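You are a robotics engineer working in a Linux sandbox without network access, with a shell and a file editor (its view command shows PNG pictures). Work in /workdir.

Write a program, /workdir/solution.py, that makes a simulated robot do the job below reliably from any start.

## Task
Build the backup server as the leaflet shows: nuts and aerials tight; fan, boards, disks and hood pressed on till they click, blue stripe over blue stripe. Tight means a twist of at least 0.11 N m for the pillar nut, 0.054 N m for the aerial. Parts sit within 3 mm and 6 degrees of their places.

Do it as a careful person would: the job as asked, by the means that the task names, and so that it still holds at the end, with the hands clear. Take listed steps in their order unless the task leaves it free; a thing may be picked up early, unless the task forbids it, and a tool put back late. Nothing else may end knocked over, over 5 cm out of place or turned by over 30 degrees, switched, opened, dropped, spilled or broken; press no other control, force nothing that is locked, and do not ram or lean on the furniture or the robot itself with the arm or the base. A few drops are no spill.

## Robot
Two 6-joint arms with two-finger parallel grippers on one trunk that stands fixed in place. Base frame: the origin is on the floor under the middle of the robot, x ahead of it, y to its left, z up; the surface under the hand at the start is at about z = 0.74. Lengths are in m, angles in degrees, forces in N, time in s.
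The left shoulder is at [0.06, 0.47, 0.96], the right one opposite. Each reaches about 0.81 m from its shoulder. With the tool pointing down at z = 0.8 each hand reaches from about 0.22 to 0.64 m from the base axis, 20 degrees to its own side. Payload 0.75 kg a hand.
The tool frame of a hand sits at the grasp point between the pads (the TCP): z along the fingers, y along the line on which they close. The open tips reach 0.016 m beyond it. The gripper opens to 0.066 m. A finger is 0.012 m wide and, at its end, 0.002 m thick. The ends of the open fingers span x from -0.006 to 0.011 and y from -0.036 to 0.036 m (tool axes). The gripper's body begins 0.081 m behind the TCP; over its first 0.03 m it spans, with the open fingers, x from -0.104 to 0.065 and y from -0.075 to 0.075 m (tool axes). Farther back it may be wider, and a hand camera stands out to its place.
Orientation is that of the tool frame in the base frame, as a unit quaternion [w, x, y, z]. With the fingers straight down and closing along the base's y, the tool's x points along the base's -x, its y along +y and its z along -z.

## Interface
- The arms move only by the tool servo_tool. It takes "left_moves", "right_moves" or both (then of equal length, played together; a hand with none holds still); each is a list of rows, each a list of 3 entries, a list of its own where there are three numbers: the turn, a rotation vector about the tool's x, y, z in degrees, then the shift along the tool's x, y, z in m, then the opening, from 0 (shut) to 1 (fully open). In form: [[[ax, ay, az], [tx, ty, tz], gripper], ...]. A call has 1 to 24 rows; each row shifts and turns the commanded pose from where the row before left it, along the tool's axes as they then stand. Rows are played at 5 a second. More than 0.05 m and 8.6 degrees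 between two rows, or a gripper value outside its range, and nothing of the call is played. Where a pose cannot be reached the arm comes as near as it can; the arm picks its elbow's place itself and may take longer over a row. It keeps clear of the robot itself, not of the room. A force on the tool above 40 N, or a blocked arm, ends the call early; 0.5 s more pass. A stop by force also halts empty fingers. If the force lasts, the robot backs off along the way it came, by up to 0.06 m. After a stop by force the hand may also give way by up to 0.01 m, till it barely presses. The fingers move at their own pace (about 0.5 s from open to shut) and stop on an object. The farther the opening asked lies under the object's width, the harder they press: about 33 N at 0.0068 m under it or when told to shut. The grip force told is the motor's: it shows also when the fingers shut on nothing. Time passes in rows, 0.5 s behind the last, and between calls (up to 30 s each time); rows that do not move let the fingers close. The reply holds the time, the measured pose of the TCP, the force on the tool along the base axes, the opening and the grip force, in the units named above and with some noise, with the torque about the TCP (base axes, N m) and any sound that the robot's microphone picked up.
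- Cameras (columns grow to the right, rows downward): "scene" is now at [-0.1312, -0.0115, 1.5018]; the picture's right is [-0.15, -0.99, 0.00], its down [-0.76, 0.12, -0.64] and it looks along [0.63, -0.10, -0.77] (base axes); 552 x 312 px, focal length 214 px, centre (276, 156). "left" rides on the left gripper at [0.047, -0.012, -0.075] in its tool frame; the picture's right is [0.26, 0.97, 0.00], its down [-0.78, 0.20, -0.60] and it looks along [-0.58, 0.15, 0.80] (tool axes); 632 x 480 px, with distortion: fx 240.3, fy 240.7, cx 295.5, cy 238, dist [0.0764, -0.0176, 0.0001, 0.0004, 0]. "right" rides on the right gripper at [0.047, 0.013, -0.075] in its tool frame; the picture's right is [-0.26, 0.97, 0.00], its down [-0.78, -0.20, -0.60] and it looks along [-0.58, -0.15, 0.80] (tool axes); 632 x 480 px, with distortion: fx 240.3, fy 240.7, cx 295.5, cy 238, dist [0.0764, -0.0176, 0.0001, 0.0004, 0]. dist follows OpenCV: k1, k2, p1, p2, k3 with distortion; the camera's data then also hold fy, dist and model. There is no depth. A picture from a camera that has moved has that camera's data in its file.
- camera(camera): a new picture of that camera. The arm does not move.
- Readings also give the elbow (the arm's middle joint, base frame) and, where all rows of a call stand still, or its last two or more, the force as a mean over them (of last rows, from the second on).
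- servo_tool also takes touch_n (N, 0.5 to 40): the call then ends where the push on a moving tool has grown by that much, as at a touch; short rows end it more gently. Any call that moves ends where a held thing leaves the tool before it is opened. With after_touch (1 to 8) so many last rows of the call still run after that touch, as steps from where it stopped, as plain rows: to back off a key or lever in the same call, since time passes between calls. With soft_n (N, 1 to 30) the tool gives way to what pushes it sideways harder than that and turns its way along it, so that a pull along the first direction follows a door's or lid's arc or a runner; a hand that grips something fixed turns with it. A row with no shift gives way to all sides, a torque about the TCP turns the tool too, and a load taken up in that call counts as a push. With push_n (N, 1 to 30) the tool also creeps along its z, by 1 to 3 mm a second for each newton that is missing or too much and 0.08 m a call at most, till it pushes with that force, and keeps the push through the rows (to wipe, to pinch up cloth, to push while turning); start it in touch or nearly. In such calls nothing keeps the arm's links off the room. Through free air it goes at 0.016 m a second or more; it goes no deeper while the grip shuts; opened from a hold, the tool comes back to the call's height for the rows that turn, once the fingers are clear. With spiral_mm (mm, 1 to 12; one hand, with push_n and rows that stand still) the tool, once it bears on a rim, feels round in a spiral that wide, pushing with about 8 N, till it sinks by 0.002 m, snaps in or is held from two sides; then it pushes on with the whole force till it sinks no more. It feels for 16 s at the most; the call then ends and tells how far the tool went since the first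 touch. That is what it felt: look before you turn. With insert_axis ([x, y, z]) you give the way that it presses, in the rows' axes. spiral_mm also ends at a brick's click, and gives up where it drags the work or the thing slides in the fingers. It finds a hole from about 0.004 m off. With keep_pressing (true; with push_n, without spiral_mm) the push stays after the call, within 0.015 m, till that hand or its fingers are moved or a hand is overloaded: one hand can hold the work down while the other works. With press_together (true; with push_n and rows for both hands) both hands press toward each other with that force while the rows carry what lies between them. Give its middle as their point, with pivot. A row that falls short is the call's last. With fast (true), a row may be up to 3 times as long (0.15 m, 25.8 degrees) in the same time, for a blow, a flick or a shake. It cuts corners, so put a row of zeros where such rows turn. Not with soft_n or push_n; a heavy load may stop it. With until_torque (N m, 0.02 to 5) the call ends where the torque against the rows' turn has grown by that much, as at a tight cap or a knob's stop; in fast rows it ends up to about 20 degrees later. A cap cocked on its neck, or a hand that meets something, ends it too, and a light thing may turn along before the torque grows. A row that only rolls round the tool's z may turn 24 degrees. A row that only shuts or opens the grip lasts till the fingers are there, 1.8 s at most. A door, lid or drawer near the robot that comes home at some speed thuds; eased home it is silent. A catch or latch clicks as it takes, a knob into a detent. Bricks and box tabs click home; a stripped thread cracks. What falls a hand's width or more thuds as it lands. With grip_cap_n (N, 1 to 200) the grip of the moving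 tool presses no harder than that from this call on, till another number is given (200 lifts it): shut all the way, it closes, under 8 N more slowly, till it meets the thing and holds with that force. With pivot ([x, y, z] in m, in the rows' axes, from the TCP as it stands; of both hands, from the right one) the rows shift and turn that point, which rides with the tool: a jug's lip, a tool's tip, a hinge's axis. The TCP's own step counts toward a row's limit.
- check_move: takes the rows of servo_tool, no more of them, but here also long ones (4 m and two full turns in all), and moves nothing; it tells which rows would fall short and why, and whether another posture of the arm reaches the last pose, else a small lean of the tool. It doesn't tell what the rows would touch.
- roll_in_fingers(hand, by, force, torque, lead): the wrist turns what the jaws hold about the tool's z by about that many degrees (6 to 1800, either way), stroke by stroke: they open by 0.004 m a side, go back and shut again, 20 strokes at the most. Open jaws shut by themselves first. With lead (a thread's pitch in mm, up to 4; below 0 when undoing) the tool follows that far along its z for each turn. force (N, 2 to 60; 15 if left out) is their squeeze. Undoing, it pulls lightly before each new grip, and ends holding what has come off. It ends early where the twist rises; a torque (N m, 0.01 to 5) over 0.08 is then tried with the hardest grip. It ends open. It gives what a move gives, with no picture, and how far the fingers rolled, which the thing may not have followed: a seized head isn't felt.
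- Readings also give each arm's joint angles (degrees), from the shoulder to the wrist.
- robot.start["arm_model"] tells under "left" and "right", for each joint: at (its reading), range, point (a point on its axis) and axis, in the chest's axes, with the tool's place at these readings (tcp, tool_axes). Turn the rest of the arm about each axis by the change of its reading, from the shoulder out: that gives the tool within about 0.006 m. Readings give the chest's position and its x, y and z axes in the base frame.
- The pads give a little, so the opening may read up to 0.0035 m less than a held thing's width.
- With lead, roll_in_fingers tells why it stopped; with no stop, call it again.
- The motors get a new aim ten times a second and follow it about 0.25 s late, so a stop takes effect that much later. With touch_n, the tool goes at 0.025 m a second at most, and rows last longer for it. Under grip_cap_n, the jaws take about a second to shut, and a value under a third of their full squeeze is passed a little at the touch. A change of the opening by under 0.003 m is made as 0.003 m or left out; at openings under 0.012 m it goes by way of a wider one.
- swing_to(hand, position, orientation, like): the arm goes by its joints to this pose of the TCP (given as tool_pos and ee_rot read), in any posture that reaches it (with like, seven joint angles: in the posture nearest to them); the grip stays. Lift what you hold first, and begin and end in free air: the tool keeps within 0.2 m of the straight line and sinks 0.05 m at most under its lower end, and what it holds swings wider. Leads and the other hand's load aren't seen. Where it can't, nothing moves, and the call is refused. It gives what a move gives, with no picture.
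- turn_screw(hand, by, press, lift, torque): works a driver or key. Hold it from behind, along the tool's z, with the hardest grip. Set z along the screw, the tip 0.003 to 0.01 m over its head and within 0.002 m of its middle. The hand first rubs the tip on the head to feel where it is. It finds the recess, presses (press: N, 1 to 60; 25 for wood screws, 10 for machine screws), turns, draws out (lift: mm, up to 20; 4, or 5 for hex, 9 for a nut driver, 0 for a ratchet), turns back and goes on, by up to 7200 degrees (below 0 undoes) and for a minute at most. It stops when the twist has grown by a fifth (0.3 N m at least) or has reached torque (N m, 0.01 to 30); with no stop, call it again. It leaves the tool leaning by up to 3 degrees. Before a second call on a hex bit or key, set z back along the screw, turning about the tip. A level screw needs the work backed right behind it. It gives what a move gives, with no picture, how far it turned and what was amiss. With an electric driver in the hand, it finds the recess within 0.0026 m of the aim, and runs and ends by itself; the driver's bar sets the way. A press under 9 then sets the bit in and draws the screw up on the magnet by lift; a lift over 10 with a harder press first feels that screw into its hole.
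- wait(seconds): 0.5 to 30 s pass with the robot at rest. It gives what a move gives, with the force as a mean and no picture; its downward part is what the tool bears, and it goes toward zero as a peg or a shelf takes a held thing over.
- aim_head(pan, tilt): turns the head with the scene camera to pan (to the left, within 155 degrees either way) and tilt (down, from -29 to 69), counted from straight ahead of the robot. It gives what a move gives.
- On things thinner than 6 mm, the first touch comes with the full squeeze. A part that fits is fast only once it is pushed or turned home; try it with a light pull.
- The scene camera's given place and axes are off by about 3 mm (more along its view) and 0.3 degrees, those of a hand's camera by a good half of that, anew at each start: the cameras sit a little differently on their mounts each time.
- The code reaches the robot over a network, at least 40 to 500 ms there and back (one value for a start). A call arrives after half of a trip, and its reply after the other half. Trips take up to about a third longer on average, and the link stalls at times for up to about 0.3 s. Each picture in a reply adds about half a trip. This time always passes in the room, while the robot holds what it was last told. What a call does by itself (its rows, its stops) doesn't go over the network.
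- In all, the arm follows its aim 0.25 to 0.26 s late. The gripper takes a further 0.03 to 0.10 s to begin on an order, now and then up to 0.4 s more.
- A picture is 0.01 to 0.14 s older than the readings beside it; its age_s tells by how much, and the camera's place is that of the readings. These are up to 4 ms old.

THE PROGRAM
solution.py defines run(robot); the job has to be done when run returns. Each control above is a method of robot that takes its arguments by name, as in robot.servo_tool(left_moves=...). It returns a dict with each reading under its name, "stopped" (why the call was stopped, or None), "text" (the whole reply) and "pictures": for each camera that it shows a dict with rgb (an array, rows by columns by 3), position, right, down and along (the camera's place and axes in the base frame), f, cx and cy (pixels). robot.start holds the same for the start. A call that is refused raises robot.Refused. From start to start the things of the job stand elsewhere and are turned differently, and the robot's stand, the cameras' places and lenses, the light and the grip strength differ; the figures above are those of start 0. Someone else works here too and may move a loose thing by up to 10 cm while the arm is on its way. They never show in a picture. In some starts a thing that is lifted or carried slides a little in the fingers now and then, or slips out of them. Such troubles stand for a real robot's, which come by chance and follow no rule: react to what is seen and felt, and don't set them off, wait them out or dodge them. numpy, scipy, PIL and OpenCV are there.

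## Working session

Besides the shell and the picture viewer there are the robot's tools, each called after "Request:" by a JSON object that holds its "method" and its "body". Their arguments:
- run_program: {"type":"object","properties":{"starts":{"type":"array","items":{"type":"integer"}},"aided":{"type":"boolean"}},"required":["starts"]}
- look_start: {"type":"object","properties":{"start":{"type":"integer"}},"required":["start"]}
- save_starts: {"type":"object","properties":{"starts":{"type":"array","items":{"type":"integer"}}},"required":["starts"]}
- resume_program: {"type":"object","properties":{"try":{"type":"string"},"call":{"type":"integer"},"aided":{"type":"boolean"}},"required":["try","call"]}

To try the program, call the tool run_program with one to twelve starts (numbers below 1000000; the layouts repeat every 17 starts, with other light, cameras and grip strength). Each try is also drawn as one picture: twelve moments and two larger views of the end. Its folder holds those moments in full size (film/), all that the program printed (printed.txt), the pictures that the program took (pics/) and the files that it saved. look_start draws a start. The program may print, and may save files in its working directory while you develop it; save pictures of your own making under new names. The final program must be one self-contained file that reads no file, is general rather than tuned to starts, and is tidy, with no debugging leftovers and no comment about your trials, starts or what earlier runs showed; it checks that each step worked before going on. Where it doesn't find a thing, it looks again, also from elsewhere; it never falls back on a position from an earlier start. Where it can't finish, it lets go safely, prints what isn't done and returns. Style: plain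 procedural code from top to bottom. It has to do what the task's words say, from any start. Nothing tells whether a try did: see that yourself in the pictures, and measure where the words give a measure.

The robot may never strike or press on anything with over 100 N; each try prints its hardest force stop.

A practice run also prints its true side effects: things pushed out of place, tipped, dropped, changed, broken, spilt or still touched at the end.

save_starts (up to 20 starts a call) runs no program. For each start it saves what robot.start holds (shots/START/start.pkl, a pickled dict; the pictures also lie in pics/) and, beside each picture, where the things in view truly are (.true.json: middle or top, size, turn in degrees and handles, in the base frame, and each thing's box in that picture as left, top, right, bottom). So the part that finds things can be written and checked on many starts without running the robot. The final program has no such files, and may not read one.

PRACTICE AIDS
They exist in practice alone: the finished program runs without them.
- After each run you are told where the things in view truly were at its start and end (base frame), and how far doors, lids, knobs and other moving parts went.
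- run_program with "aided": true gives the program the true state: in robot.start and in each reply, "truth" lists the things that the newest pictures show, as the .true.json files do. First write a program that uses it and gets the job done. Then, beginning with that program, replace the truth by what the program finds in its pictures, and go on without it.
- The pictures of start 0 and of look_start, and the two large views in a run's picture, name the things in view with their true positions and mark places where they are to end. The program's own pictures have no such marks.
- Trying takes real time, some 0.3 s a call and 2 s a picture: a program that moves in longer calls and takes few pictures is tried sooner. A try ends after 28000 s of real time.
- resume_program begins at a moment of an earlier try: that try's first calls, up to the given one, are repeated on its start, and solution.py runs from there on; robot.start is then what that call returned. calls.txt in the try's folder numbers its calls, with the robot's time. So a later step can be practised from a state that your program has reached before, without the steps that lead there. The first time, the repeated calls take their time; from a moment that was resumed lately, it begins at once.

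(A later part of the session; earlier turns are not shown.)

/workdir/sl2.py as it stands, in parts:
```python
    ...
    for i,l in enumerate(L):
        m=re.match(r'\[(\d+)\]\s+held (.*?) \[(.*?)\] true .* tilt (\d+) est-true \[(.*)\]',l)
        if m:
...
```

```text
truly, parts that move: brown pizza box left front ear turns from 90 (shut) to 0 (open) degrees: -0 at the start, -0 to -0 on the way, -0 at the end; brown pizza box inner wall turns from 90 (shut) to 0 (open) degrees: -0 at the start, -0 to -0 on the way, -0 at the end; brown pizza box wall top turns from 90 (shut) to 0 (open) degrees: -0 at the start, -0 to -0 on the way, -0 at the end; brown pizza box front wall turns from 90 (shut) to 0 (open) degrees: -0 at the start, -0 to -0 on the way, -0 at the end; brown pizza box left side turns from 90 (shut) to 0 (open) degrees: -0 at the start, -0 to -0 on the way, -0 at the end; brown pizza box right front ear turns from 90 (shut) to 0 (open) degrees: -0 at the start, -0 to -0 on the way, -0 at the end; brown pizza box left back ear turns from 90 (shut) to 0 (open) degrees: 0 at the start, 0 to 0 on the way, 0 at the end
[38] Setback with the processor: the fingers do not get round the heat sink
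[632] Setback with the hood: the hood is not where it was
[931] The server is built.

start 197: the program ran to its end; ended at 1725 s after 917 calls; force stops 0; side effects: none; picture: runs/072_start197/film.png
truly, at the start (base frame, m): server case middle [0.449, 0.006, 0.757], turned 0.0 degrees; processor middle [0.233, -0.073, 0.764], turned -80.0 degrees; heat sink middle [0.255, 0.1, 0.753], turned 95.0 degrees; pillar nut middle [0.54, -0.119, 0.747], turned 69.0 degrees; cooling fan middle [0.24, 0.018, 0.746], turned 142.0 degrees; memory module middle [0.336, 0.235, 0.769], turned -95.0 degrees; memory module middle [0.332, 0.191, 0.769], turned -95.0 degrees; wireless card middle [0.271, 0.218, 0.77], turned -95.0 degrees; hard disk middle [0.453, 0.226, 0.789], turned -95.0 degrees; hard disk middle [0.449, 0.182, 0.789], turned -95.0 degrees; server hood middle [0.404, -0.201, 0.792], turned 102.0 degrees; aerial middle [0.255, -0.208, 0.796], turned -80.0 degrees; aerial middle [0.263, -0.252, 0.796], turned -80.0 degrees; peg holder middle [0.247, -0.159, 0.751], turned -80.0 degrees; slotted holder middle [0.384, 0.209, 0.754], turned -95.0 degrees; webcam middle [0.325, 0.375, 0.749], turned -6.0 degrees
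truly, at the end (base frame, m): server case middle [0.352, -0.009, 0.757], turned 12.0 degrees; server hood middle [0.352, -0.009, 0.802], turned 12.0 degrees; aerial middle [0.268, 0.026, 0.882], turned 42.0 degrees; aerial middle [0.415, 0.058, 0.882], turned 161.0 degrees; brown pizza box left front ear middle [0.278, 0.531, 0.741], turned to -0.0 degrees (shut 90.0, open 0.0); webcam middle [0.325, 0.375, 0.749], turned -6.0 degrees; brown pizza box inner wall middle [0.385, 0.474, 0.741], turned to -0.0 degrees (shut 90.0, open 0.0); brown pizza box wall top middle [0.385, 0.502, 0.741], turned to -0.0 degrees (shut 90.0, open 0.0); brown pizza box front wall middle [0.385, 0.531, 0.741], turned to -0.0 degrees (shut 90.0, open 0.0); brown pizza box left side middle [0.278, 0.638, 0.741], turned to -0.0 degrees (shut 90.0, open 0.0); usb hub middle [0.455, 0.38, 0.748], turned 5.0 degrees; brown pizza box middle [0.385, 0.638, 0.741], turned 0.0 degrees; brown pizza box right front ear middle [0.492, 0.531, 0.741], turned to -0.0 degrees (shut 90.0, open 0.0); brown pizza box right side middle [0.492, 0.638, 0.741], turned to -0.0 degrees (shut 90.0, open 0.0); brown pizza box left back ear middle [0.278, 0.745, 0.741], turned to 0.0 degrees (shut 90.0, open 0.0); slotted holder middle [0.384, 0.209, 0.754], turned -94.0 degrees
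truly, parts that move: brown pizza box left front ear turns from 90 (shut) to 0 (open) degrees: -0 at the start, -0 to -0 on the way, -0 at the end; brown pizza box inner wall turns from 90 (shut) to 0 (open) degrees: -0 at the start, -0 to -0 on the way, -0 at the end; brown pizza box wall top turns from 90 (shut) to 0 (open) degrees: -0 at the start, -0 to -0 on the way, -0 at the end; brown pizza box front wall turns from 90 (shut) to 0 (open) degrees: -0 at the start, -0 to -0 on the way, -0 at the end; brown pizza box left side turns from 90 (shut) to 0 (open) degrees: -0 at the start, -0 to -0 on the way, -0 at the end; brown pizza box right front ear turns from 90 (shut) to 0 (open) degrees: -0 at the start, -0 to -0 on the way, -0 at the end; brown pizza box right side turns from 90 (shut) to 0 (open) degrees: -0 at the start, -0 to -0 on the way, -0 at the end; brown pizza box left back ear turns from 90 (shut) to 0 (open) degrees: 0 at the start, 0 to 0 on the way, 0 at the end
[917] The server is built.

start 198: the program ran to its end; ended at 1399 s after 834 calls; force stops 0; side effects: none; picture: runs/072_start198/film.png
truly, at the start (base frame, m): server case middle [0.526, 0.024, 0.757], turned -92.0 degrees; processor middle [0.3, -0.076, 0.764], turned -87.0 degrees; heat sink middle [0.3, 0.107, 0.753], turned -88.0 degrees; pillar nut middle [0.272, 0.22, 0.747], turned 148.0 degrees; pillar nut middle [0.237, 0.202, 0.747], turned -156.0 degrees; cooling fan middle [0.311, -0.007, 0.746], turned -86.0 degrees; memory module middle [0.401, 0.262, 0.769], turned -79.0 degrees; memory module middle [0.41, 0.219, 0.769], turned -79.0 degrees; wireless card middle [0.344, 0.228, 0.77], turned -79.0 degrees; hard disk middle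 [0.516, 0.284, 0.789], turned -79.0 degrees; hard disk middle [0.525, 0.241, 0.789], turned -79.0 degrees; server hood middle [0.48, -0.185, 0.792], turned -1.0 degrees; aerial middle [0.307, -0.213, 0.796], turned -87.0 degrees; aerial middle [0.31, -0.258, 0.796], turned -87.0 degrees; webcam middle [0.375, 0.425, 0.749], turned -6.0 degrees; slotted holder middle [0.454, 0.25, 0.754], turned -79.0 degrees
truly, at the end (base frame, m): server case middle [0.365, 0.067, 0.757], turned -111.0 degrees; server hood middle [0.365, 0.067, 0.802], turned -111.0 degrees; aerial middle [0.441, 0.118, 0.882], turned -52.0 degrees; aerial middle [0.387, -0.022, 0.882], turned 23.0 degrees; webcam middle [0.375, 0.425, 0.749], turned -6.0 degrees; brown pizza box left front ear middle [0.328, 0.581, 0.741], turned to -0.0 degrees (shut 90.0, open 0.0); brown pizza box inner wall middle [0.435, 0.524, 0.741], turned to -0.0 degrees (shut 90.0, open 0.0); brown pizza box wall top middle [0.435, 0.552, 0.741], turned to -0.0 degrees (shut 90.0, open 0.0); brown pizza box front wall middle [0.435, 0.581, 0.741], turned to -0.0 degrees (shut 90.0, open 0.0); usb hub middle [0.505, 0.43, 0.748], turned 5.0 degrees; brown pizza box left side middle [0.328, 0.688, 0.741], turned to -0.0 degrees (shut 90.0, open 0.0); slotted holder middle [0.453, 0.254, 0.754], turned -81.0 degrees; brown pizza box middle [0.435, 0.688, 0.741], turned 0.0 degrees; brown pizza box right front ear middle [0.542, 0.581, 0.741], turned to -0.0 degrees (shut 90.0, open 0.0); peg holder middle [0.306, -0.163, 0.751], turned -86.0 degrees; brown pizza box left back ear middle [0.328, 0.795, 0.741], turned to 0.0 degrees (shut 90.0, open 0.0)
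truly, parts that move: brown pizza box left front ear turns from 90 (shut) to 0 (open) degrees: -0 at the start, -0 to -0 on the way, -0 at the end; brown pizza box inner wall turns from 90 (shut) to 0 (open) degrees: -0 at the start, -0 to -0 on the way, -0 at the end; brown pizza box wall top turns from 90 (shut) to 0 (open) degrees: -0 at the start, -0 to -0 on the way, -0 at the end; brown pizza box front wall turns from 90 (shut) to 0 (open) degrees: -0 at the start, -0 to -0 on the way, -0 at the end; brown pizza box left side turns from 90 (shut) to 0 (open) degrees: -0 at the start, -0 to -0 on the way, -0 at the end; brown pizza box right front ear turns from 90 (shut) to 0 (open) degrees: -0 at the start, -0 to -0 on the way, -0 at the end; brown pizza box left back ear turns from 90 (shut) to 0 (open) degrees: 0 at the start, 0 to 0 on the way, 0 at the end
[834] The server is built.

start 199: the program ran to its end; ended at 1482 s after 863 calls; force stops 0; side effects: none; picture: runs/072_start199/film.png
truly, at the start (base frame, m): server case middle [0.492, 0.134, 0.757], turned -85.0 degrees; processor middle [0.306, 0.035, 0.764], turned -86.0 degrees; heat sink middle [0.267, 0.197, 0.753], turned -176.0 degrees; pillar nut middle [0.339, 0.163, 0.747], turned 179.0 degrees; cooling fan middle [0.363, 0.129, 0.746], turned 173.0 degrees; memory module middle [0.395, 0.339, 0.769], turned -78.0 degrees; memory module middle [0.404, 0.296, 0.769], turned -78.0 degrees; wireless card middle [0.337, 0.304, 0.77], turned -78.0 degrees; hard disk middle [0.509, 0.362, 0.789], turned -78.0 degrees; hard disk middle [0.518, 0.319, 0.789], turned -78.0 degrees; server hood middle [0.475, -0.072, 0.792], turned 6.0 degrees; aerial middle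 [0.316, -0.102, 0.796], turned -86.0 degrees; aerial middle [0.319, -0.146, 0.796], turned -86.0 degrees; peg holder middle [0.312, -0.052, 0.751], turned -86.0 degrees; slotted holder middle [0.448, 0.327, 0.754], turned -78.0 degrees; webcam middle [0.375, 0.525, 0.749], turned -6.0 degrees
truly, at the end (base frame, m): server hood middle [0.437, 0.156, 0.802], turned 27.0 degrees; aerial middle [0.347, 0.168, 0.882], turned 87.0 degrees; aerial middle [0.48, 0.237, 0.882], turned 103.0 degrees; webcam middle [0.375, 0.525, 0.749], turned -6.0 degrees; brown pizza box left front ear middle [0.328, 0.681, 0.741], turned to -0.0 degrees (shut 90.0, open 0.0); slotted holder middle [0.447, 0.328, 0.754], turned -78.0 degrees; brown pizza box inner wall middle [0.435, 0.624, 0.741], turned to -0.0 degrees (shut 90.0, open 0.0); usb hub middle [0.505, 0.53, 0.748], turned 5.0 degrees; brown pizza box wall top middle [0.435, 0.652, 0.741], turned to -0.0 degrees (shut 90.0, open 0.0); brown pizza box front wall middle [0.435, 0.681, 0.741], turned to -0.0 degrees (shut 90.0, open 0.0); brown pizza box left side middle [0.328, 0.788, 0.741], turned to -0.0 degrees (shut 90.0, open 0.0); brown pizza box right front ear middle [0.542, 0.681, 0.741], turned to -0.0 degrees (shut 90.0, open 0.0)
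truly, parts that move: brown pizza box left front ear turns from 90 (shut) to 0 (open) degrees: -0 at the start, -0 to -0 on the way, -0 at the end; brown pizza box inner wall turns from 90 (shut) to 0 (open) degrees: -0 at the start, -0 to -0 on the way, -0 at the end; brown pizza box wall top turns from 90 (shut) to 0 (open) degrees: -0 at the start, -0 to -0 on the way, -0 at the end; brown pizza box front wall turns from 90 (shut) to 0 (open) degrees: -0 at the start, -0 to -0 on the way, -0 at the end; brown pizza box left side turns from 90 (shut) to 0 (open) degrees: -0 at the start, -0 to -0 on the way, -0 at the end; brown pizza box right front ear turns from 90 (shut) to 0 (open) degrees: -0 at the start, -0 to -0 on the way, -0 at the end
[290] Setback with the nut 2: the nut 2 is not where it was
[863] The server is built.

start 200: the program ran to its end; ended at 2112 s after 1091 calls; force stops 0; side effects: none; picture: runs/072_start200/film.png
truly, at the start (base frame, m): server case middle [0.523, 0.093, 0.757], turned -89.0 degrees; processor middle [0.329, 0.008, 0.764], turned -90.0 degrees; heat sink middle [0.339, 0.149, 0.753], turned 20.0 degrees; pillar nut middle [0.417, 0.046, 0.747], turned -6.0 degrees; pillar nut middle [0.64, 0.035, 0.747], turned -137.0 degrees; cooling fan middle [0.533, 0.368, 0.746], turned -159.0 degrees; memory module middle [0.46, 0.296, 0.769], turned -90.0 degrees; memory module middle [0.459, 0.252, 0.769], turned -90.0 degrees; wireless card middle [0.396, 0.275, 0.77], turned -90.0 degrees; hard disk middle [0.577, 0.296, 0.789], turned -90.0 degrees; hard disk middle [0.576, 0.252, 0.789], turned -90.0 degrees; server hood middle [0.517, -0.133, 0.792], turned 6.0 degrees; aerial middle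 [0.329, -0.129, 0.796], turned -90.0 degrees; aerial middle [0.329, -0.174, 0.796], turned -90.0 degrees; peg holder middle [0.329, -0.079, 0.751], turned -90.0 degrees; slotted holder middle [0.509, 0.274, 0.754], turned -90.0 degrees
truly, at the end (base frame, m): server case middle [0.435, 0.125, 0.757], turned 19.0 degrees; server hood middle [0.435, 0.125, 0.802], turned 19.0 degrees; aerial middle [0.347, 0.15, 0.882], turned -132.0 degrees; aerial middle [0.489, 0.198, 0.882], turned -84.0 degrees; webcam middle [0.425, 0.475, 0.749], turned -6.0 degrees; brown pizza box left front ear middle [0.378, 0.631, 0.741], turned to -0.0 degrees (shut 90.0, open 0.0); brown pizza box inner wall middle [0.485, 0.574, 0.741], turned to -0.0 degrees (shut 90.0, open 0.0); brown pizza box wall top middle [0.485, 0.602, 0.741], turned to -0.0 degrees (shut 90.0, open 0.0); brown pizza box front wall middle [0.485, 0.631, 0.741], turned to -0.0 degrees (shut 90.0, open 0.0); usb hub middle [0.555, 0.48, 0.748], turned 5.0 degrees; brown pizza box left side middle [0.378, 0.738, 0.741], turned to -0.0 degrees (shut 90.0, open 0.0); slotted holder middle [0.509, 0.274, 0.754], turned -90.0 degrees; brown pizza box middle [0.485, 0.738, 0.741], turned 0.0 degrees
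truly, parts that move: brown pizza box left front ear turns from 90 (shut) to 0 (open) degrees: -0 at the start, -0 to -0 on the way, -0 at the end; brown pizza box inner wall turns from 90 (shut) to 0 (open) degrees: -0 at the start, -0 to -0 on the way, -0 at the end; brown pizza box wall top turns from 90 (shut) to 0 (open) degrees: -0 at the start, -0 to -0 on the way, -0 at the end; brown pizza box front wall turns from 90 (shut) to 0 (open) degrees: -0 at the start, -0 to -0 on the way, -0 at the end; brown pizza box left side turns from 90 (shut) to 0 (open) degrees: -0 at the start, -0 to -0 on the way, -0 at the end
[123] Setback with the processor: the processor has slid between the pads
[162] Setback with the heat sink: the heat sink is not where it was
[333] Setback with the nut 2: no grip leads the nut 2 to its seat
[378] Setback with the nut 2: no grip leads the nut 2 to its seat
[405] Setback with the nut 2: no grip leads the nut 2 to its seat
[450] Setback with the nut 2: no grip leads the nut 2 to its seat
[477] Setback with the nut 2: no grip leads the nut 2 to its seat
[1091] The server is built.

start 201: the program ran to its end; ended at 1557 s after 893 calls; force stops 0; side effects: none; picture: runs/072_start201/film.png
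truly, at the start (base frame, m): server case middle [0.512, 0.005, 0.757], turned -101.0 degrees; processor middle [0.339, -0.114, 0.764], turned -96.0 degrees; heat sink middle [0.393, 0.302, 0.753], turned 91.0 degrees; pillar nut middle [0.385, 0.069, 0.747], turned 178.0 degrees; pillar nut middle [0.291, 0.157, 0.747], turned 172.0 degrees; cooling fan middle [0.368, 0.031, 0.746], turned -115.0 degrees; memory module middle [0.454, 0.213, 0.769], turned -91.0 degrees; memory module middle [0.453, 0.169, 0.769], turned -91.0 degrees; wireless card middle [0.391, 0.192, 0.77], turned -91.0 degrees; hard disk middle [0.571, 0.21, 0.789], turned -91.0 degrees; hard disk middle [0.57, 0.166, 0.789], turned -91.0 degrees; server hood middle [0.495, -0.243, 0.792], turned -5.0 degrees; aerial middle [0.326, -0.25, 0.796], turned -96.0 degrees; aerial middle [0.322, -0.295, 0.796], turned -96.0 degrees; peg holder middle [0.331, -0.2, 0.751], turned -96.0 degrees; slotted holder middle [0.503, 0.19, 0.754], turned -91.0 degrees
truly, at the end (base frame, m): server case middle [0.367, 0.037, 0.757], turned -102.0 degrees; server hood middle [0.367, 0.037, 0.802], turned -102.0 degrees; aerial middle [0.433, 0.099, 0.882], turned -11.0 degrees; aerial middle [0.401, -0.047, 0.882], turned 18.0 degrees; brown pizza box left front ear middle [0.378, 0.531, 0.741], turned to -0.0 degrees (shut 90.0, open 0.0); webcam middle [0.425, 0.375, 0.749], turned -6.0 degrees; brown pizza box left side middle [0.378, 0.638, 0.741], turned to -0.0 degrees (shut 90.0, open 0.0); brown pizza box inner wall middle [0.485, 0.474, 0.741], turned to -0.0 degrees (shut 90.0, open 0.0); brown pizza box wall top middle [0.485, 0.502, 0.741], turned to -0.0 degrees (shut 90.0, open 0.0); brown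 pizza box front wall middle [0.485, 0.531, 0.741], turned to -0.0 degrees (shut 90.0, open 0.0); peg holder middle [0.33, -0.2, 0.751], turned -96.0 degrees; brown pizza box middle [0.485, 0.638, 0.741], turned 0.0 degrees; usb hub middle [0.555, 0.38, 0.748], turned 5.0 degrees; brown pizza box left back ear middle [0.378, 0.745, 0.741], turned to 0.0 degrees (shut 90.0, open 0.0); brown pizza box right front ear middle [0.592, 0.531, 0.741], turned to -0.0 degrees (shut 90.0, open 0.0)
truly, parts that move: brown pizza box left front ear turns from 90 (shut) to 0 (open) degrees: -0 at the start, -0 to -0 on the way, -0 at the end; brown pizza box left side turns from 90 (shut) to 0 (open) degrees: -0 at the start, -0 to -0 on the way, -0 at the end; brown pizza box inner wall turns from 90 (shut) to 0 (open) degrees: -0 at the start, -0 to -0 on the way, -0 at the end; brown pizza box wall top turns from 90 (shut) to 0 (open) degrees: -0 at the start, -0 to -0 on the way, -0 at the end; brown pizza box front wall turns from 90 (shut) to 0 (open) degrees: -0 at the start, -0 to -0 on the way, -0 at the end; brown pizza box left back ear turns from 90 (shut) to 0 (open) degrees: 0 at the start, 0 to 0 on the way, 0 at the end; brown pizza box right front ear turns from 90 (shut) to 0 (open) degrees: -0 at the start, -0 to -0 on the way, -0 at the end
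[125] Setback with the processor: the processor has slid between the pads
[177] Setback with the heat sink: the heat sink is not where it was
[893] The server is built.
```

```bash
cd /workdir; cat lg.sh; for r in runs/072_*; do echo $r; grep -h BUILT $r/log.txt | cut -c1-150 | awk '{printf "%s | ", $0} END{print ""}' | sed 's/true //g; s/yaw/y/g; s/tilt/t/g; s/est-true//g; s/BUILT//g' | cut -c1-1200; done | head -60
```

```text
#!/bin/bash
# lg.sh RUN from to [all]
f=$(ls -d runs/$1*)/log.txt
if [ -z "$4" ]; then
awk -F'[][]' -v a=$2 -v b=$3 '$2>=a && $2<=b' $f | grep -v "see .* share 0.[5-9].*surprise [0-2]" | grep -v "let_go\|next_hop\|plan_case_path \.\|step_back\|  roll " | sed 's/  */ /g; s/array(//g' | cut -c1-150
else awk -F'[][]' -v a=$2 -v b=$3 '$2>=a && $2<=b' $f | sed 's/  */ /g; s/array(//g' | cut -c1-150; fi
runs/072_start190
[131]  processor True calls 100 real 182 [0.342, 0.064, 0.76] y -1.0 t 0 est-[-2.  1. -0.] | [155]  heat sink True calls 24 real 25 [0.341, 0.065, 0.775] y 178.0 t 0 est-[-1.  0.  0.] | [343]  nut 1 True calls 188 real 220 [0.339, 0.014, 0.783] y 59.0 t 0 est-[0. 3. 0.] | [447]  nut 2 True calls 104 real 110 [0.341, 0.111, 0.783] y -146.0 t 0 est-[-2.  1.  0.] | [536]  fan True calls 89 real 104 [0.338, 0.068, 0.79] y -3.0 t 0 est-[-1.  2.  1.] | [614]  wireless card True calls 78 real 104 [0.3, 0.018, 0.768] y -3.0 t 0 est-[-1.  1.  1.] | [682]  memory 1 True calls 68 real 103 [0.292, 0.074, 0.767] y -3.0 t 1 est-[-1.  2.  1.] | [711]  memory 2 True calls 29 real 36 [0.384, 0.068, 0.767] y -3.0 t 0 est-[-1.  2.  0.] | [747]  disk 1 True calls 36 real 39 [0.416, 0.066, 0.787] y -4.0 t 0 est-[-1.  3.  0.] | [777]  disk 2 True calls 30 real 31 [0.448, 0.064, 0.787] y -3.0 t 0 est-[-1.  3.  0.] | [818]  hood True calls 41 real 52 [0.371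, 0.069, 0.802] y -4.0 t 0 est-[-1.  2.  0.] | [916]  aerial 1 True calls 98 real 113 [0.3, 0.128, 0.882] y -95.0 t 0 est-[-2.  2. -1.] | [1009]  aerial 2 True calls 93 real 107 [0.45, 0.118, 0.882] y -93.0 t 0 est-[-2.  3. -1.] | 
runs/072_start191
[102]  processor True calls 71 real 137 [0.409, 0.116, 0.76] y 82.0 t 0 est-[ 2.  3. -0.] | [127]  heat sink True calls 25 real 31 [0.409, 0.117, 0.775] y 82.0 t 0 est-[2. 2. 0.] | [259]  nut 1 True calls 132 real 167 [0.45, 0.113, 0.783] y -152.0 t 0 est-[3. 2. 0.] | [395]  nut 2 True calls 136 real 163 [0.358, 0.13, 0.783] y -126.0 t 0 est-[ 3.  2. -0.] | [420]  fan True calls 25 real 25 [0.401, 0.122, 0.79] y -101.0 t 0 est-[ 3.  2. -0.] | [450]  wireless card True calls 30 real 38 [0.448, 0.077, 0.768] y 79.0 t 0 est-[3. 2. 0.] | [476]  memory 1 True calls 26 real 32 [0.391, 0.077, 0.767] y 79.0 t 0 est-[4. 2. 0.] | [505]  memory 2 True calls 29 real 41 [0.409, 0.167, 0.767] y 79.0 t 0 est-[3. 3. 1.] | [534]  disk 1 True calls 29 real 35 [0.416, 0.199, 0.787] y 79.0 t 0 est-[2. 2. 1.] | [561]  disk 2 True calls 27 real 34 [0.422, 0.23, 0.787] y 79.0 t 0 est-[2. 3. 1.] | [601]  hood True calls 40 real 56 [0.407, 0.155, 0.802] y 79.0 t 0 est-[3. 2. 0.] | [706]  aerial 1 True calls 105 real 119 [0.336, 0.096, 0.882] y -72.0 t 0 est-[ 3.  2. -1.] | [821]  aerial 2 True calls 115 real 140 [0.367, 0.244, 0.882] y 125.0 t 0 est-[ 2.  2. -2.] | 
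runs/072_start192
[219]  processor True calls 188 real 279 [0.387, 0.05, 0.76] y 4.0 t 0 est-[ 4. -0. -0.] | [251]  heat sink True calls 32 real 30 [0.387, 0.05, 0.775] y 4.0 t 0 est-[ 4. -0.  0.] | [406]  nut 1 True calls 155 real 163 [0.386, -0.004, 0.783] y -31.0 t 0 est-[5. 0. 0.] | [573]  nut 2 True calls 167 real 182 [0.377, 0.096, 0.783] y -154.0 t 0 est-[ 6. -1.  0.] | [597]  fan True calls 24 real 25 [0.376, 0.056, 0.79] y -180.0 t 0 est-[ 6. -2.  0.] | [624]  wireless card True calls 27 real 34 [0.342, 0.0, 0.769] y 1.0 t 1 est-[ 5. -1. -1.] | [655]  memory 1 True calls 31 real 36 [0.331, 0.055, 0.767] y 0.0 t 0 est-[ 5. -0.  0.] | [686]  memory 2 True calls 31 real 39 [0.423, 0.055, 0.767] y 0.0 t 1 est-[5. 0. 1.] | [714]  disk 1 True calls 28 real 30 [0.455, 0.055, 0.787] y 0.0 t 0 est-[5. 0. 1.] | [745]  disk 2 True calls 31 real 35 [0.487, 0.056, 0.787] y 0.0 t 0 est-[ 4. -0.  1.] | [787]  hood True calls 42 real 52 [0.41, 0.055, 0.802] y 0.0 t 0 est-[4. 0. 0.] | [894]  aerial 1 True calls 107 real 115 [0.333, 0.111, 0.882] y -62.0 t 0 est-[ 5.  0. -1.] | [1063]  aerial 2 True calls 169 real 189 [0.478, 0.117, 0.882] y -77.0 t 0 est-[ 4. -1. -0.] | 
runs/072_start193
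[155]  processor True calls 124 real 223 [0.368, 0.05, 0.76] y -105.0 t 0 est-[ 2. -2. -0.] | [223]  heat sink True calls 68 real 80 [0.367, 0.051, 0.775] y 75.0 t 0 est-[ 3. -3.  0.] | [384]  nut 1 True calls 161 real 216 [0.324, 0.07, 0.783] y 36.0 t 0 est-[ 3. -4.  0.] | [488]  nut 2 True calls 104 real 116 [0.4, 0.057, 0.783] y -125.0 t 0 est-[ 2. -5.  0.] | [572]  fan True calls 84 real 110 [0.356, 0.068, 0.79] y 168.0 t 0 est-[ 2. -3.  0.] | [597]  wireless card True calls 25 real 31 [0.31, 0.114, 0.768] y -102.0 t 0 est-[ 3. -3.  1.] | [624]  memory 1 True calls 27 real 30 [0.366, 0.112, 0.767] y -102.0 t 0 est-[ 3. -3.  1.] | [650]  memory 2 True calls 26 real 31 [0.346, 0.023, 0.767] y -103.0 t 0 est-[ 2. -3.  1.] | [676]  disk 1 True calls 26 real 29 [0.339, -0.009, 0.787] y -103.0 t 0 est-[ 2. -3.  1.] | [758]  disk 2 True calls 82 real 94 [0.332, -0.04, 0.787] y -103.0 t 0 est-[ 1. -2.  1.] | [798]  hood True calls 40 real 54 [0.349, 0.035, 0.802] y -103.0 t 0 est-[ 2. -2.  0.] | [895]  aerial 1 True calls 97 real 110 [0.413, 0.1, 0.882] y 8.0 t 0 est-[ 3. -4. -1.] | [1003]  aerial 2 True calls 108 real 117 [0.381, -0.048, 0.882] y -56.0 t 0 est-[ 1. -3. -1.] | 
runs/072_start194
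[115]  processor True calls 84 real 148 [0.372, 0.068, 0.76] y 1.0 t 0 est-[ 5.  5. -0.] | [148]  heat sink True calls 33 real 37 [0.371, 0.068, 0.775] y -180.0 t 0 est-[6. 5. 0.] | [289]  nut 1 True calls 141 real 173 [0.365, 0.032, 0.783] y -148.0 t 0 est-[6. 5. 0.] | [432]  nut 2 True calls 143 real 161 [0.365, 0.129, 0.783] y -29.0 t 0 est-[5. 4. 0.] | [494]  fan True calls 62 real 60 [0.36, 0.087, 0.79] y 175.0 t 0 est-[5. 5. 0.] | [520]  wireless card True calls 26 real 36 [0.32, 0.036, 0.768] y -5.0 t 0 est-[6. 4. 1.] | [549]  memory 1 True calls 29 real 34 [0.314, 0.092, 0.768] y -5.0 t 1 est-[ 5.  3. -0.] | [581]  memory 2 True calls 32 real 37 [0.406, 0.083, 0.767] y -5.0 t 1 est-[5. 5. 1.] | [614]  disk 1 True calls 33 real 36 [0.438, 0.08, 0.787] y -5.0 t 0 est-[5. 5. 1.] | [641]  disk 2 True calls 27 real 29 [0.47, 0.077, 0.787] y -5.0 t 0 est-[5. 6. 1.] | [737]  hood True calls 96 real 120 [0.456, -0.004, 0.802] y 22.0 t 0 est-[ 6.  5. -0.] | [839]  aerial 1 True calls 102 real 104 [0.365, 0.023, 0.882] y -124.0 t 0 est-[ 5.  5. -1.] | [990]  aerial 2 True calls 151 real 183 [0.438, -0.101, 0.882] y 168.0 t 0 est-[ 5.  4. -1.] | 
runs/072_start195
[144]  processor True calls 113 real 189 [0.413, 0.094, 0.76] y 33.0 t 0 est-[ 3. -3. -0.] | [171]  heat sink True calls 27 real 30 [0.414, 0.092, 0.775] y 33.0 t 0 est-[ 2. -1.  0.] | [400]  nut 1 True calls 229 real 268 [0.418, 0.062, 0.783] y 23.0 t 0 est-[ 3. -3.  0.] | [630]  nut 2 True calls 230 real 241 [0.378, 0.159, 0.783] y -146.0 t 0 est-[ 2. -4.  0.] | [719]  fan True calls 89 real 116 [0.39, 0.118, 0.79] y 109.0 t 0 est-[ 2. -3.  0.] | [745]  wireless card True calls 26 real 33 [0.375, 0.056, 0.768] y 20.0 t 1 est-[ 1. -3.  1.] | [771]  memory 1 True calls 26 real 30 [0.347, 0.104, 0.767] y 19.0 t 0 est-[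 1. -3.  1.] | [799]  memory 2 True calls 28 real 32 [0.434, 0.134, 0.767] y 19.0 t 1 est-[ 1. -3.  1.] | [826]  disk 1 True calls 27 real 31 [0.464, 0.145, 0.787] y 19.0 t 0 est-[ 2. -3.  0.] | [855]  disk 2 True calls 29 real 30 [0.494, 0.155, 0.787] y 19.0 t 0 est-[ 2. -2.  0.] | [893]  hood True calls 38 real 47 [0.421, 0.13, 0.802] y 19.0 t 0 est-[ 2. -3.  0.] | [999]  aerial 1 True calls 106 real 118 [0.329, 0.165, 0.882] y 147.0 t 0 est-[ 2. -2. -1.] | [1092]  aerial 2 True calls 93 real 103 [0.468, 0.21, 0.882] y 134.0 t 0 est-[ 2. -3. -1.] | 
runs/072_start196
[138]  processor True calls 107 real 184 [0.398, 0.086, 0.76] y -109.0 t 0 est-[ 1. -1. -0.] | [163]  heat sink True calls 25 real 29 [0.398, 0.087, 0.775] y -109.0 t 0 est-[ 1. -2.  0.] | [269]  nut 1 True calls 106 real 108 [0.354, 0.104, 0.783] y -161.0 t 0 est-[ 0. -2.  0.] | [423]  nut 2 True calls 154 real 188 [0.43, 0.087, 0.783] y -139.0 t 0 est-[-0. -2.  0.] | [448]  fan True calls 25 real 28 [0.385, 0.1, 0.79] y 76.0 t 0 est-[ 1. -3.  0.] | [473]  wireless card True calls 25 real 31 [0.341, 0.146, 0.769] y -104.0 t 0 est-[ 1. -1. -1.] | [501]  memory 1 True calls 28 real 32 [0.397, 0.144, 0.767] y -103.0 t 0 est-[ 1. -1.  1.] | [529]  memory 2 True calls 28 real 35 [0.375, 0.055, 0.767] y -104.0 t 0 est-[ 0. -2.  1.] | [554]  disk 1 True calls 25 real 27 [0.367, 0.023, 0.787] y -104.0 t 0 est-[ 1. -1.  0.] | [616]  disk 2 True calls 62 real 78 [0.359, -0.008, 0.787] y -104.0 t 0 est-[ 1. -0.  0.] | [704]  hood True calls 88 real 96 [0.378, 0.067, 0.802] y -104.0 t 0 est-[ 1. -1.  0.] | [833]  aerial 1 True calls 129 real 156 [0.443, 0.131, 0.882] y 29.0 t 0 est-[ 1. -1. -1.] | [928]  aerial 2 True calls 95 real 117 [0.377, -0.031, 0.882] y -137.0 t 0 est-[-1. -1. -1.] | 
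runs/072_start197
[106]  processor True calls 75 real 122 [0.328, -0.007, 0.76] y 11.0 t 0 est-[ 1. -1. -0.] | [133]  heat sink True calls 27 real 31 [0.328, -0.008, 0.775] y -169.0 t 0 est-[0. 0. 0.] | [268]  nut 1 True calls 135 real 174 [0.331, -0.056, 0.783] y -105.0 t 0 est-[ 2.  0. -0.] | [443]  nut 2 True calls 175 real 204 [0.313, 0.026, 0.783] y -161.0 t 0 est-[ 1.  1. -0.] | [472]  fan True calls 29 real 35 [0.321, -0.017, 0.79] y 102.0 t 0 est-[1. 0. 0.] | [502]  wireless card True calls 30 real 37 [0.298, -0.079, 0.768] y 12.0 t 1 est-[1. 1. 1.] | [570]  memory 1 True calls 68 real 96 [0.276, -0.025, 0.767] y 12.0 t 0 est-[ 1. -1.  1.] | [599]  memory 2 True calls 29 real 38 [0.366, -0.008, 0.767] y 12.0 t 0 est-[1. 0. 1.] | [627]  disk 1 True calls 28 real 33 [0.397, -0.001, 0.787] y 11.0 t 0 est-[ 1. -0.  1.] | [656]  disk 2 True calls 29 real 35 [0.429, 0.005, 0.787] y 11.0 t 0 est-[1. 0. 1.] | [697]  hood True calls 41 real 54 [0.353, -0.01, 0.802] y 11.0 t 0 est-[ 0. -0.  0.] | [771]  aerial 1 True calls 74 real 88 [0.269, 0.026, 0.882] y -126.0 t 0 est-[-1. -1. -1.] | [913]  aerial 2 True calls 142 real 176 [0.416, 0.056, 0.882] y 45.0 t 0 est-[ 0.  1. -1.] | 
runs/072_start198
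[134]  processor True calls 103 real 156 [0.391, 0.078, 0.76] y -112.0 t 0 est-[ 4. -2. -0.] | [159]  heat sink True calls 25 real 28 [0.391, 0.078, 0.775] y 68.0 t 0 est-[ 4. -2.  0.] | [294]  nut 1 True calls 135 real 165 [0.345, 0.107, 0.783] y -107.0 t 0 est-[ 6. -2.  0.] | [422]  nut 2 True calls 128 real 154 [0.423, 0.078, 0.783] y -120.0 t 0 est-[ 3. -1.  0.] | [447]  fan True calls 25 real 26 [0.381, 0.096, 0.79] y 158.0 t 0 est-[ 4. -1. -0.] | [474]  wireless card True calls 27 real 32 [0.344, 0.149, 0.768] y -112.0 t 0 est-[ 4. -1.  0.] | [502]  memory 1 True calls 28 real 34 [0.399, 0.138, 0.767] y -112.0 t 0 est-[ 4. -1.  1.] | [562]  memory 2 True calls 60 real 79 [0.363, 0.053, 0.767] y -112.0 t 0 est-[ 5. -1.  0.] | [589]  disk 1 True calls 27 real 29 [0.351, 0.024, 0.787] y -112.0 t 0 est-[ 5. -1.  0.] | [618]  disk 2 True calls 29 real 32 [0.339, -0.006, 0.787] y -112.0 t 0 est-[ 4. -1.  0.] | [663]  hood True calls 45 real 56 [0.368, 0.066, 0.802] y -113.0 t 0 est-[ 5. -2.  0.] | [759]  aerial 1 True calls 96 real 112 [0.441, 0.12, 0.882] y 134.0 t 0 est-[ 4. -1. -1.] | [831]  aerial 2 True calls 72 real 79 [0.387, -0.022, 0.882] y -138.0 t 0 est-[ 3. -1. -1.] | 
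runs/072_start199
[129]  processor True calls 98 real 172 [0.436, 0.113, 0.76] y 40.0 t 0 est-[-6.  2. -0.] | [154]  heat sink True calls 25 real 28 [0.436, 0.113, 0.775] y -140.0 t 0 est-[-6.  2.  0.] | [285]  nut 1 True calls 131 real 137 [0.453, 0.081, 0.783] y -149.0 t 0 est-[-5.  2. -0.] | [445]  nut 2 True calls 160 real 187 [0.398, 0.166, 0.783] y -154.0 t 0 est-[-5.  1. -0.] | [468]  fan True calls 23 real 23 [0.42, 0.13, 0.79] y -60.0 t 0 est-[-5.  1. -0.] | [495]  wireless card True calls 27 real 35 [0.417, 0.065, 0.768] y 30.0 t 0 est-[-6.  1.  0.] | [554]  memory 1 True calls 59 real 77 [0.38, 0.108, 0.767] y 30.0 t 0 est-[-6.  1.  0.] | [582]  memory 2 True calls 28 real 34 [0.46, 0.154, 0.767] y 30.0 t 0 est-[-6.  1.  0.] | [608]  disk 1 True calls 26 real 32 [0.487, 0.17, 0.787] y 30.0 t 0 est-[-5.  1.  0.] | [636]  disk 2 True calls 28 real 32 [0.515, 0.186, 0.787] y 30.0 t 0 est-[-6.  1.  0.] | [671]  hood True calls 35 real 44 [0.448, 0.147, 0.802] y 30.0 t 0 est-[-5.  2.  0.] | [767]  aerial 1 True calls 96 real 105 [0.353, 0.165, 0.882] y -49.0 t 0 est-[-6.  2. -2.] | [859]  aerial 2 True calls 92 real 106 [0.482, 0.235, 0.882] y -43.0 t 0 est-[-5.  2. -1.] | 
runs/072_start200
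[158]  processor True calls 127 real 237 [0.416, 0.087, 0.76] y 26.0 t 0 est-[ 3.  1. -0.] | [216]  heat sink True calls 58 real 62 [0.417, 0.087, 0.775] y -154.0 t 0 est-[3. 1. 0.] | [333]  nut 1 True calls 117 real 131 [0.423, 0.054, 0.783] y -139.0 t 0 est-[5. 0. 0.] | [679]  nut 2 True calls 346 real 432 [0.396, 0.143, 0.783] y -122.0 t 0 est-[ 4.  0. -0.] | [705]  fan True calls 26 real 33 [0.413, 0.103, 0.79] y 22.0 t 0 est-[4. 1. 1.] | [731]  wireless card True calls 26 real 36 [0.4, 0.04, 0.768] y 22.0 t 1 est-[4. 0. 1.] | [757]  memory 1 True calls 26 real 33 [0.369, 0.087, 0.767] y 22.0 t 0 est-[4. 1. 1.] | [788]  memory 2 True calls 31 real 41 [0.455, 0.121, 0.767] y 22.0 t 0 est-[4. 1. 1.] | [816]  disk 1 True calls 28 real 34 [0.485, 0.133, 0.787] y 22.0 t 0 est-[3. 1. 1.] | [855]  disk 2 True calls 39 real 46 [0.514, 0.145, 0.787] y 22.0 t 0 est-[4. 1. 1.] | [895]  hood True calls 40 real 51 [0.443, 0.116, 0.802] y 22.0 t 0 est-[4. 2. 0.] | [991]  aerial 1 True calls 96 real 128 [0.351, 0.146, 0.882] y 96.0 t 0 est-[ 3.  3. -1.] | [1087]  aerial 2 True calls 96 real 124 [0.489, 0.198, 0.882] y 119.0 t 0 est-[ 4.  1. -1.] | 
runs/072_start201
[161]  processor True calls 130 real 219 [0.387, 0.057, 0.76] y -106.0 t 0 est-[ 2.  4. -0.] | [230]  heat sink True calls 69 real 73 [0.388, 0.058, 0.775] y -106.0 t 0 est-[2. 1. 0.] | [361]  nut 1 True calls 131 real 156 [0.343, 0.073, 0.783] y -132.0 t 0 est-[2. 1. 0.] | [490]  nut 2 True calls 129 real 134 [0.421, 0.058, 0.783] y -109.0 t 0 est-[3. 2. 0.] | [516]  fan True calls 26 real 32 [0.378, 0.068, 0.79] y -13.0 t 0 est-[4. 2. 0.] | [541]  wireless card True calls 25 real 26 [0.332, 0.115, 0.768] y -103.0 t 0 est-[3. 1. 1.] | [570]  memory 1 True calls 29 real 32 [0.388, 0.113, 0.767] y -103.0 t 0 est-[3. 2. 1.]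 | [596]  memory 2 True calls 26 real 32 [0.368, 0.024, 0.767] y -103.0 t 0 est-[3. 1. 1.] | [624]  disk 1 True calls 28 real 32 [0.36, -0.008, 0.787] y -103.0 t 0 est-[4. 2. 1.] | [656]  disk 2 True calls 32 real 36 [0.353, -0.039, 0.787] y -103.0 t 0 est-[4. 1. 1.] | [698]  hood True calls 42 real 54 [0.37, 0.036, 0.802] y -103.0 t 0 est-[4. 2. 0.] | [794]  aerial 1 True calls 96 real 112 [0.435, 0.101, 0.882] y -160.0 t 0 est-[ 2.  3. -1.] | [890]  aerial 2 True calls 96 real 106 [0.403, -0.047, 0.882] y -140.0 t 0 est-[ 1.  2. -1.] | 
```

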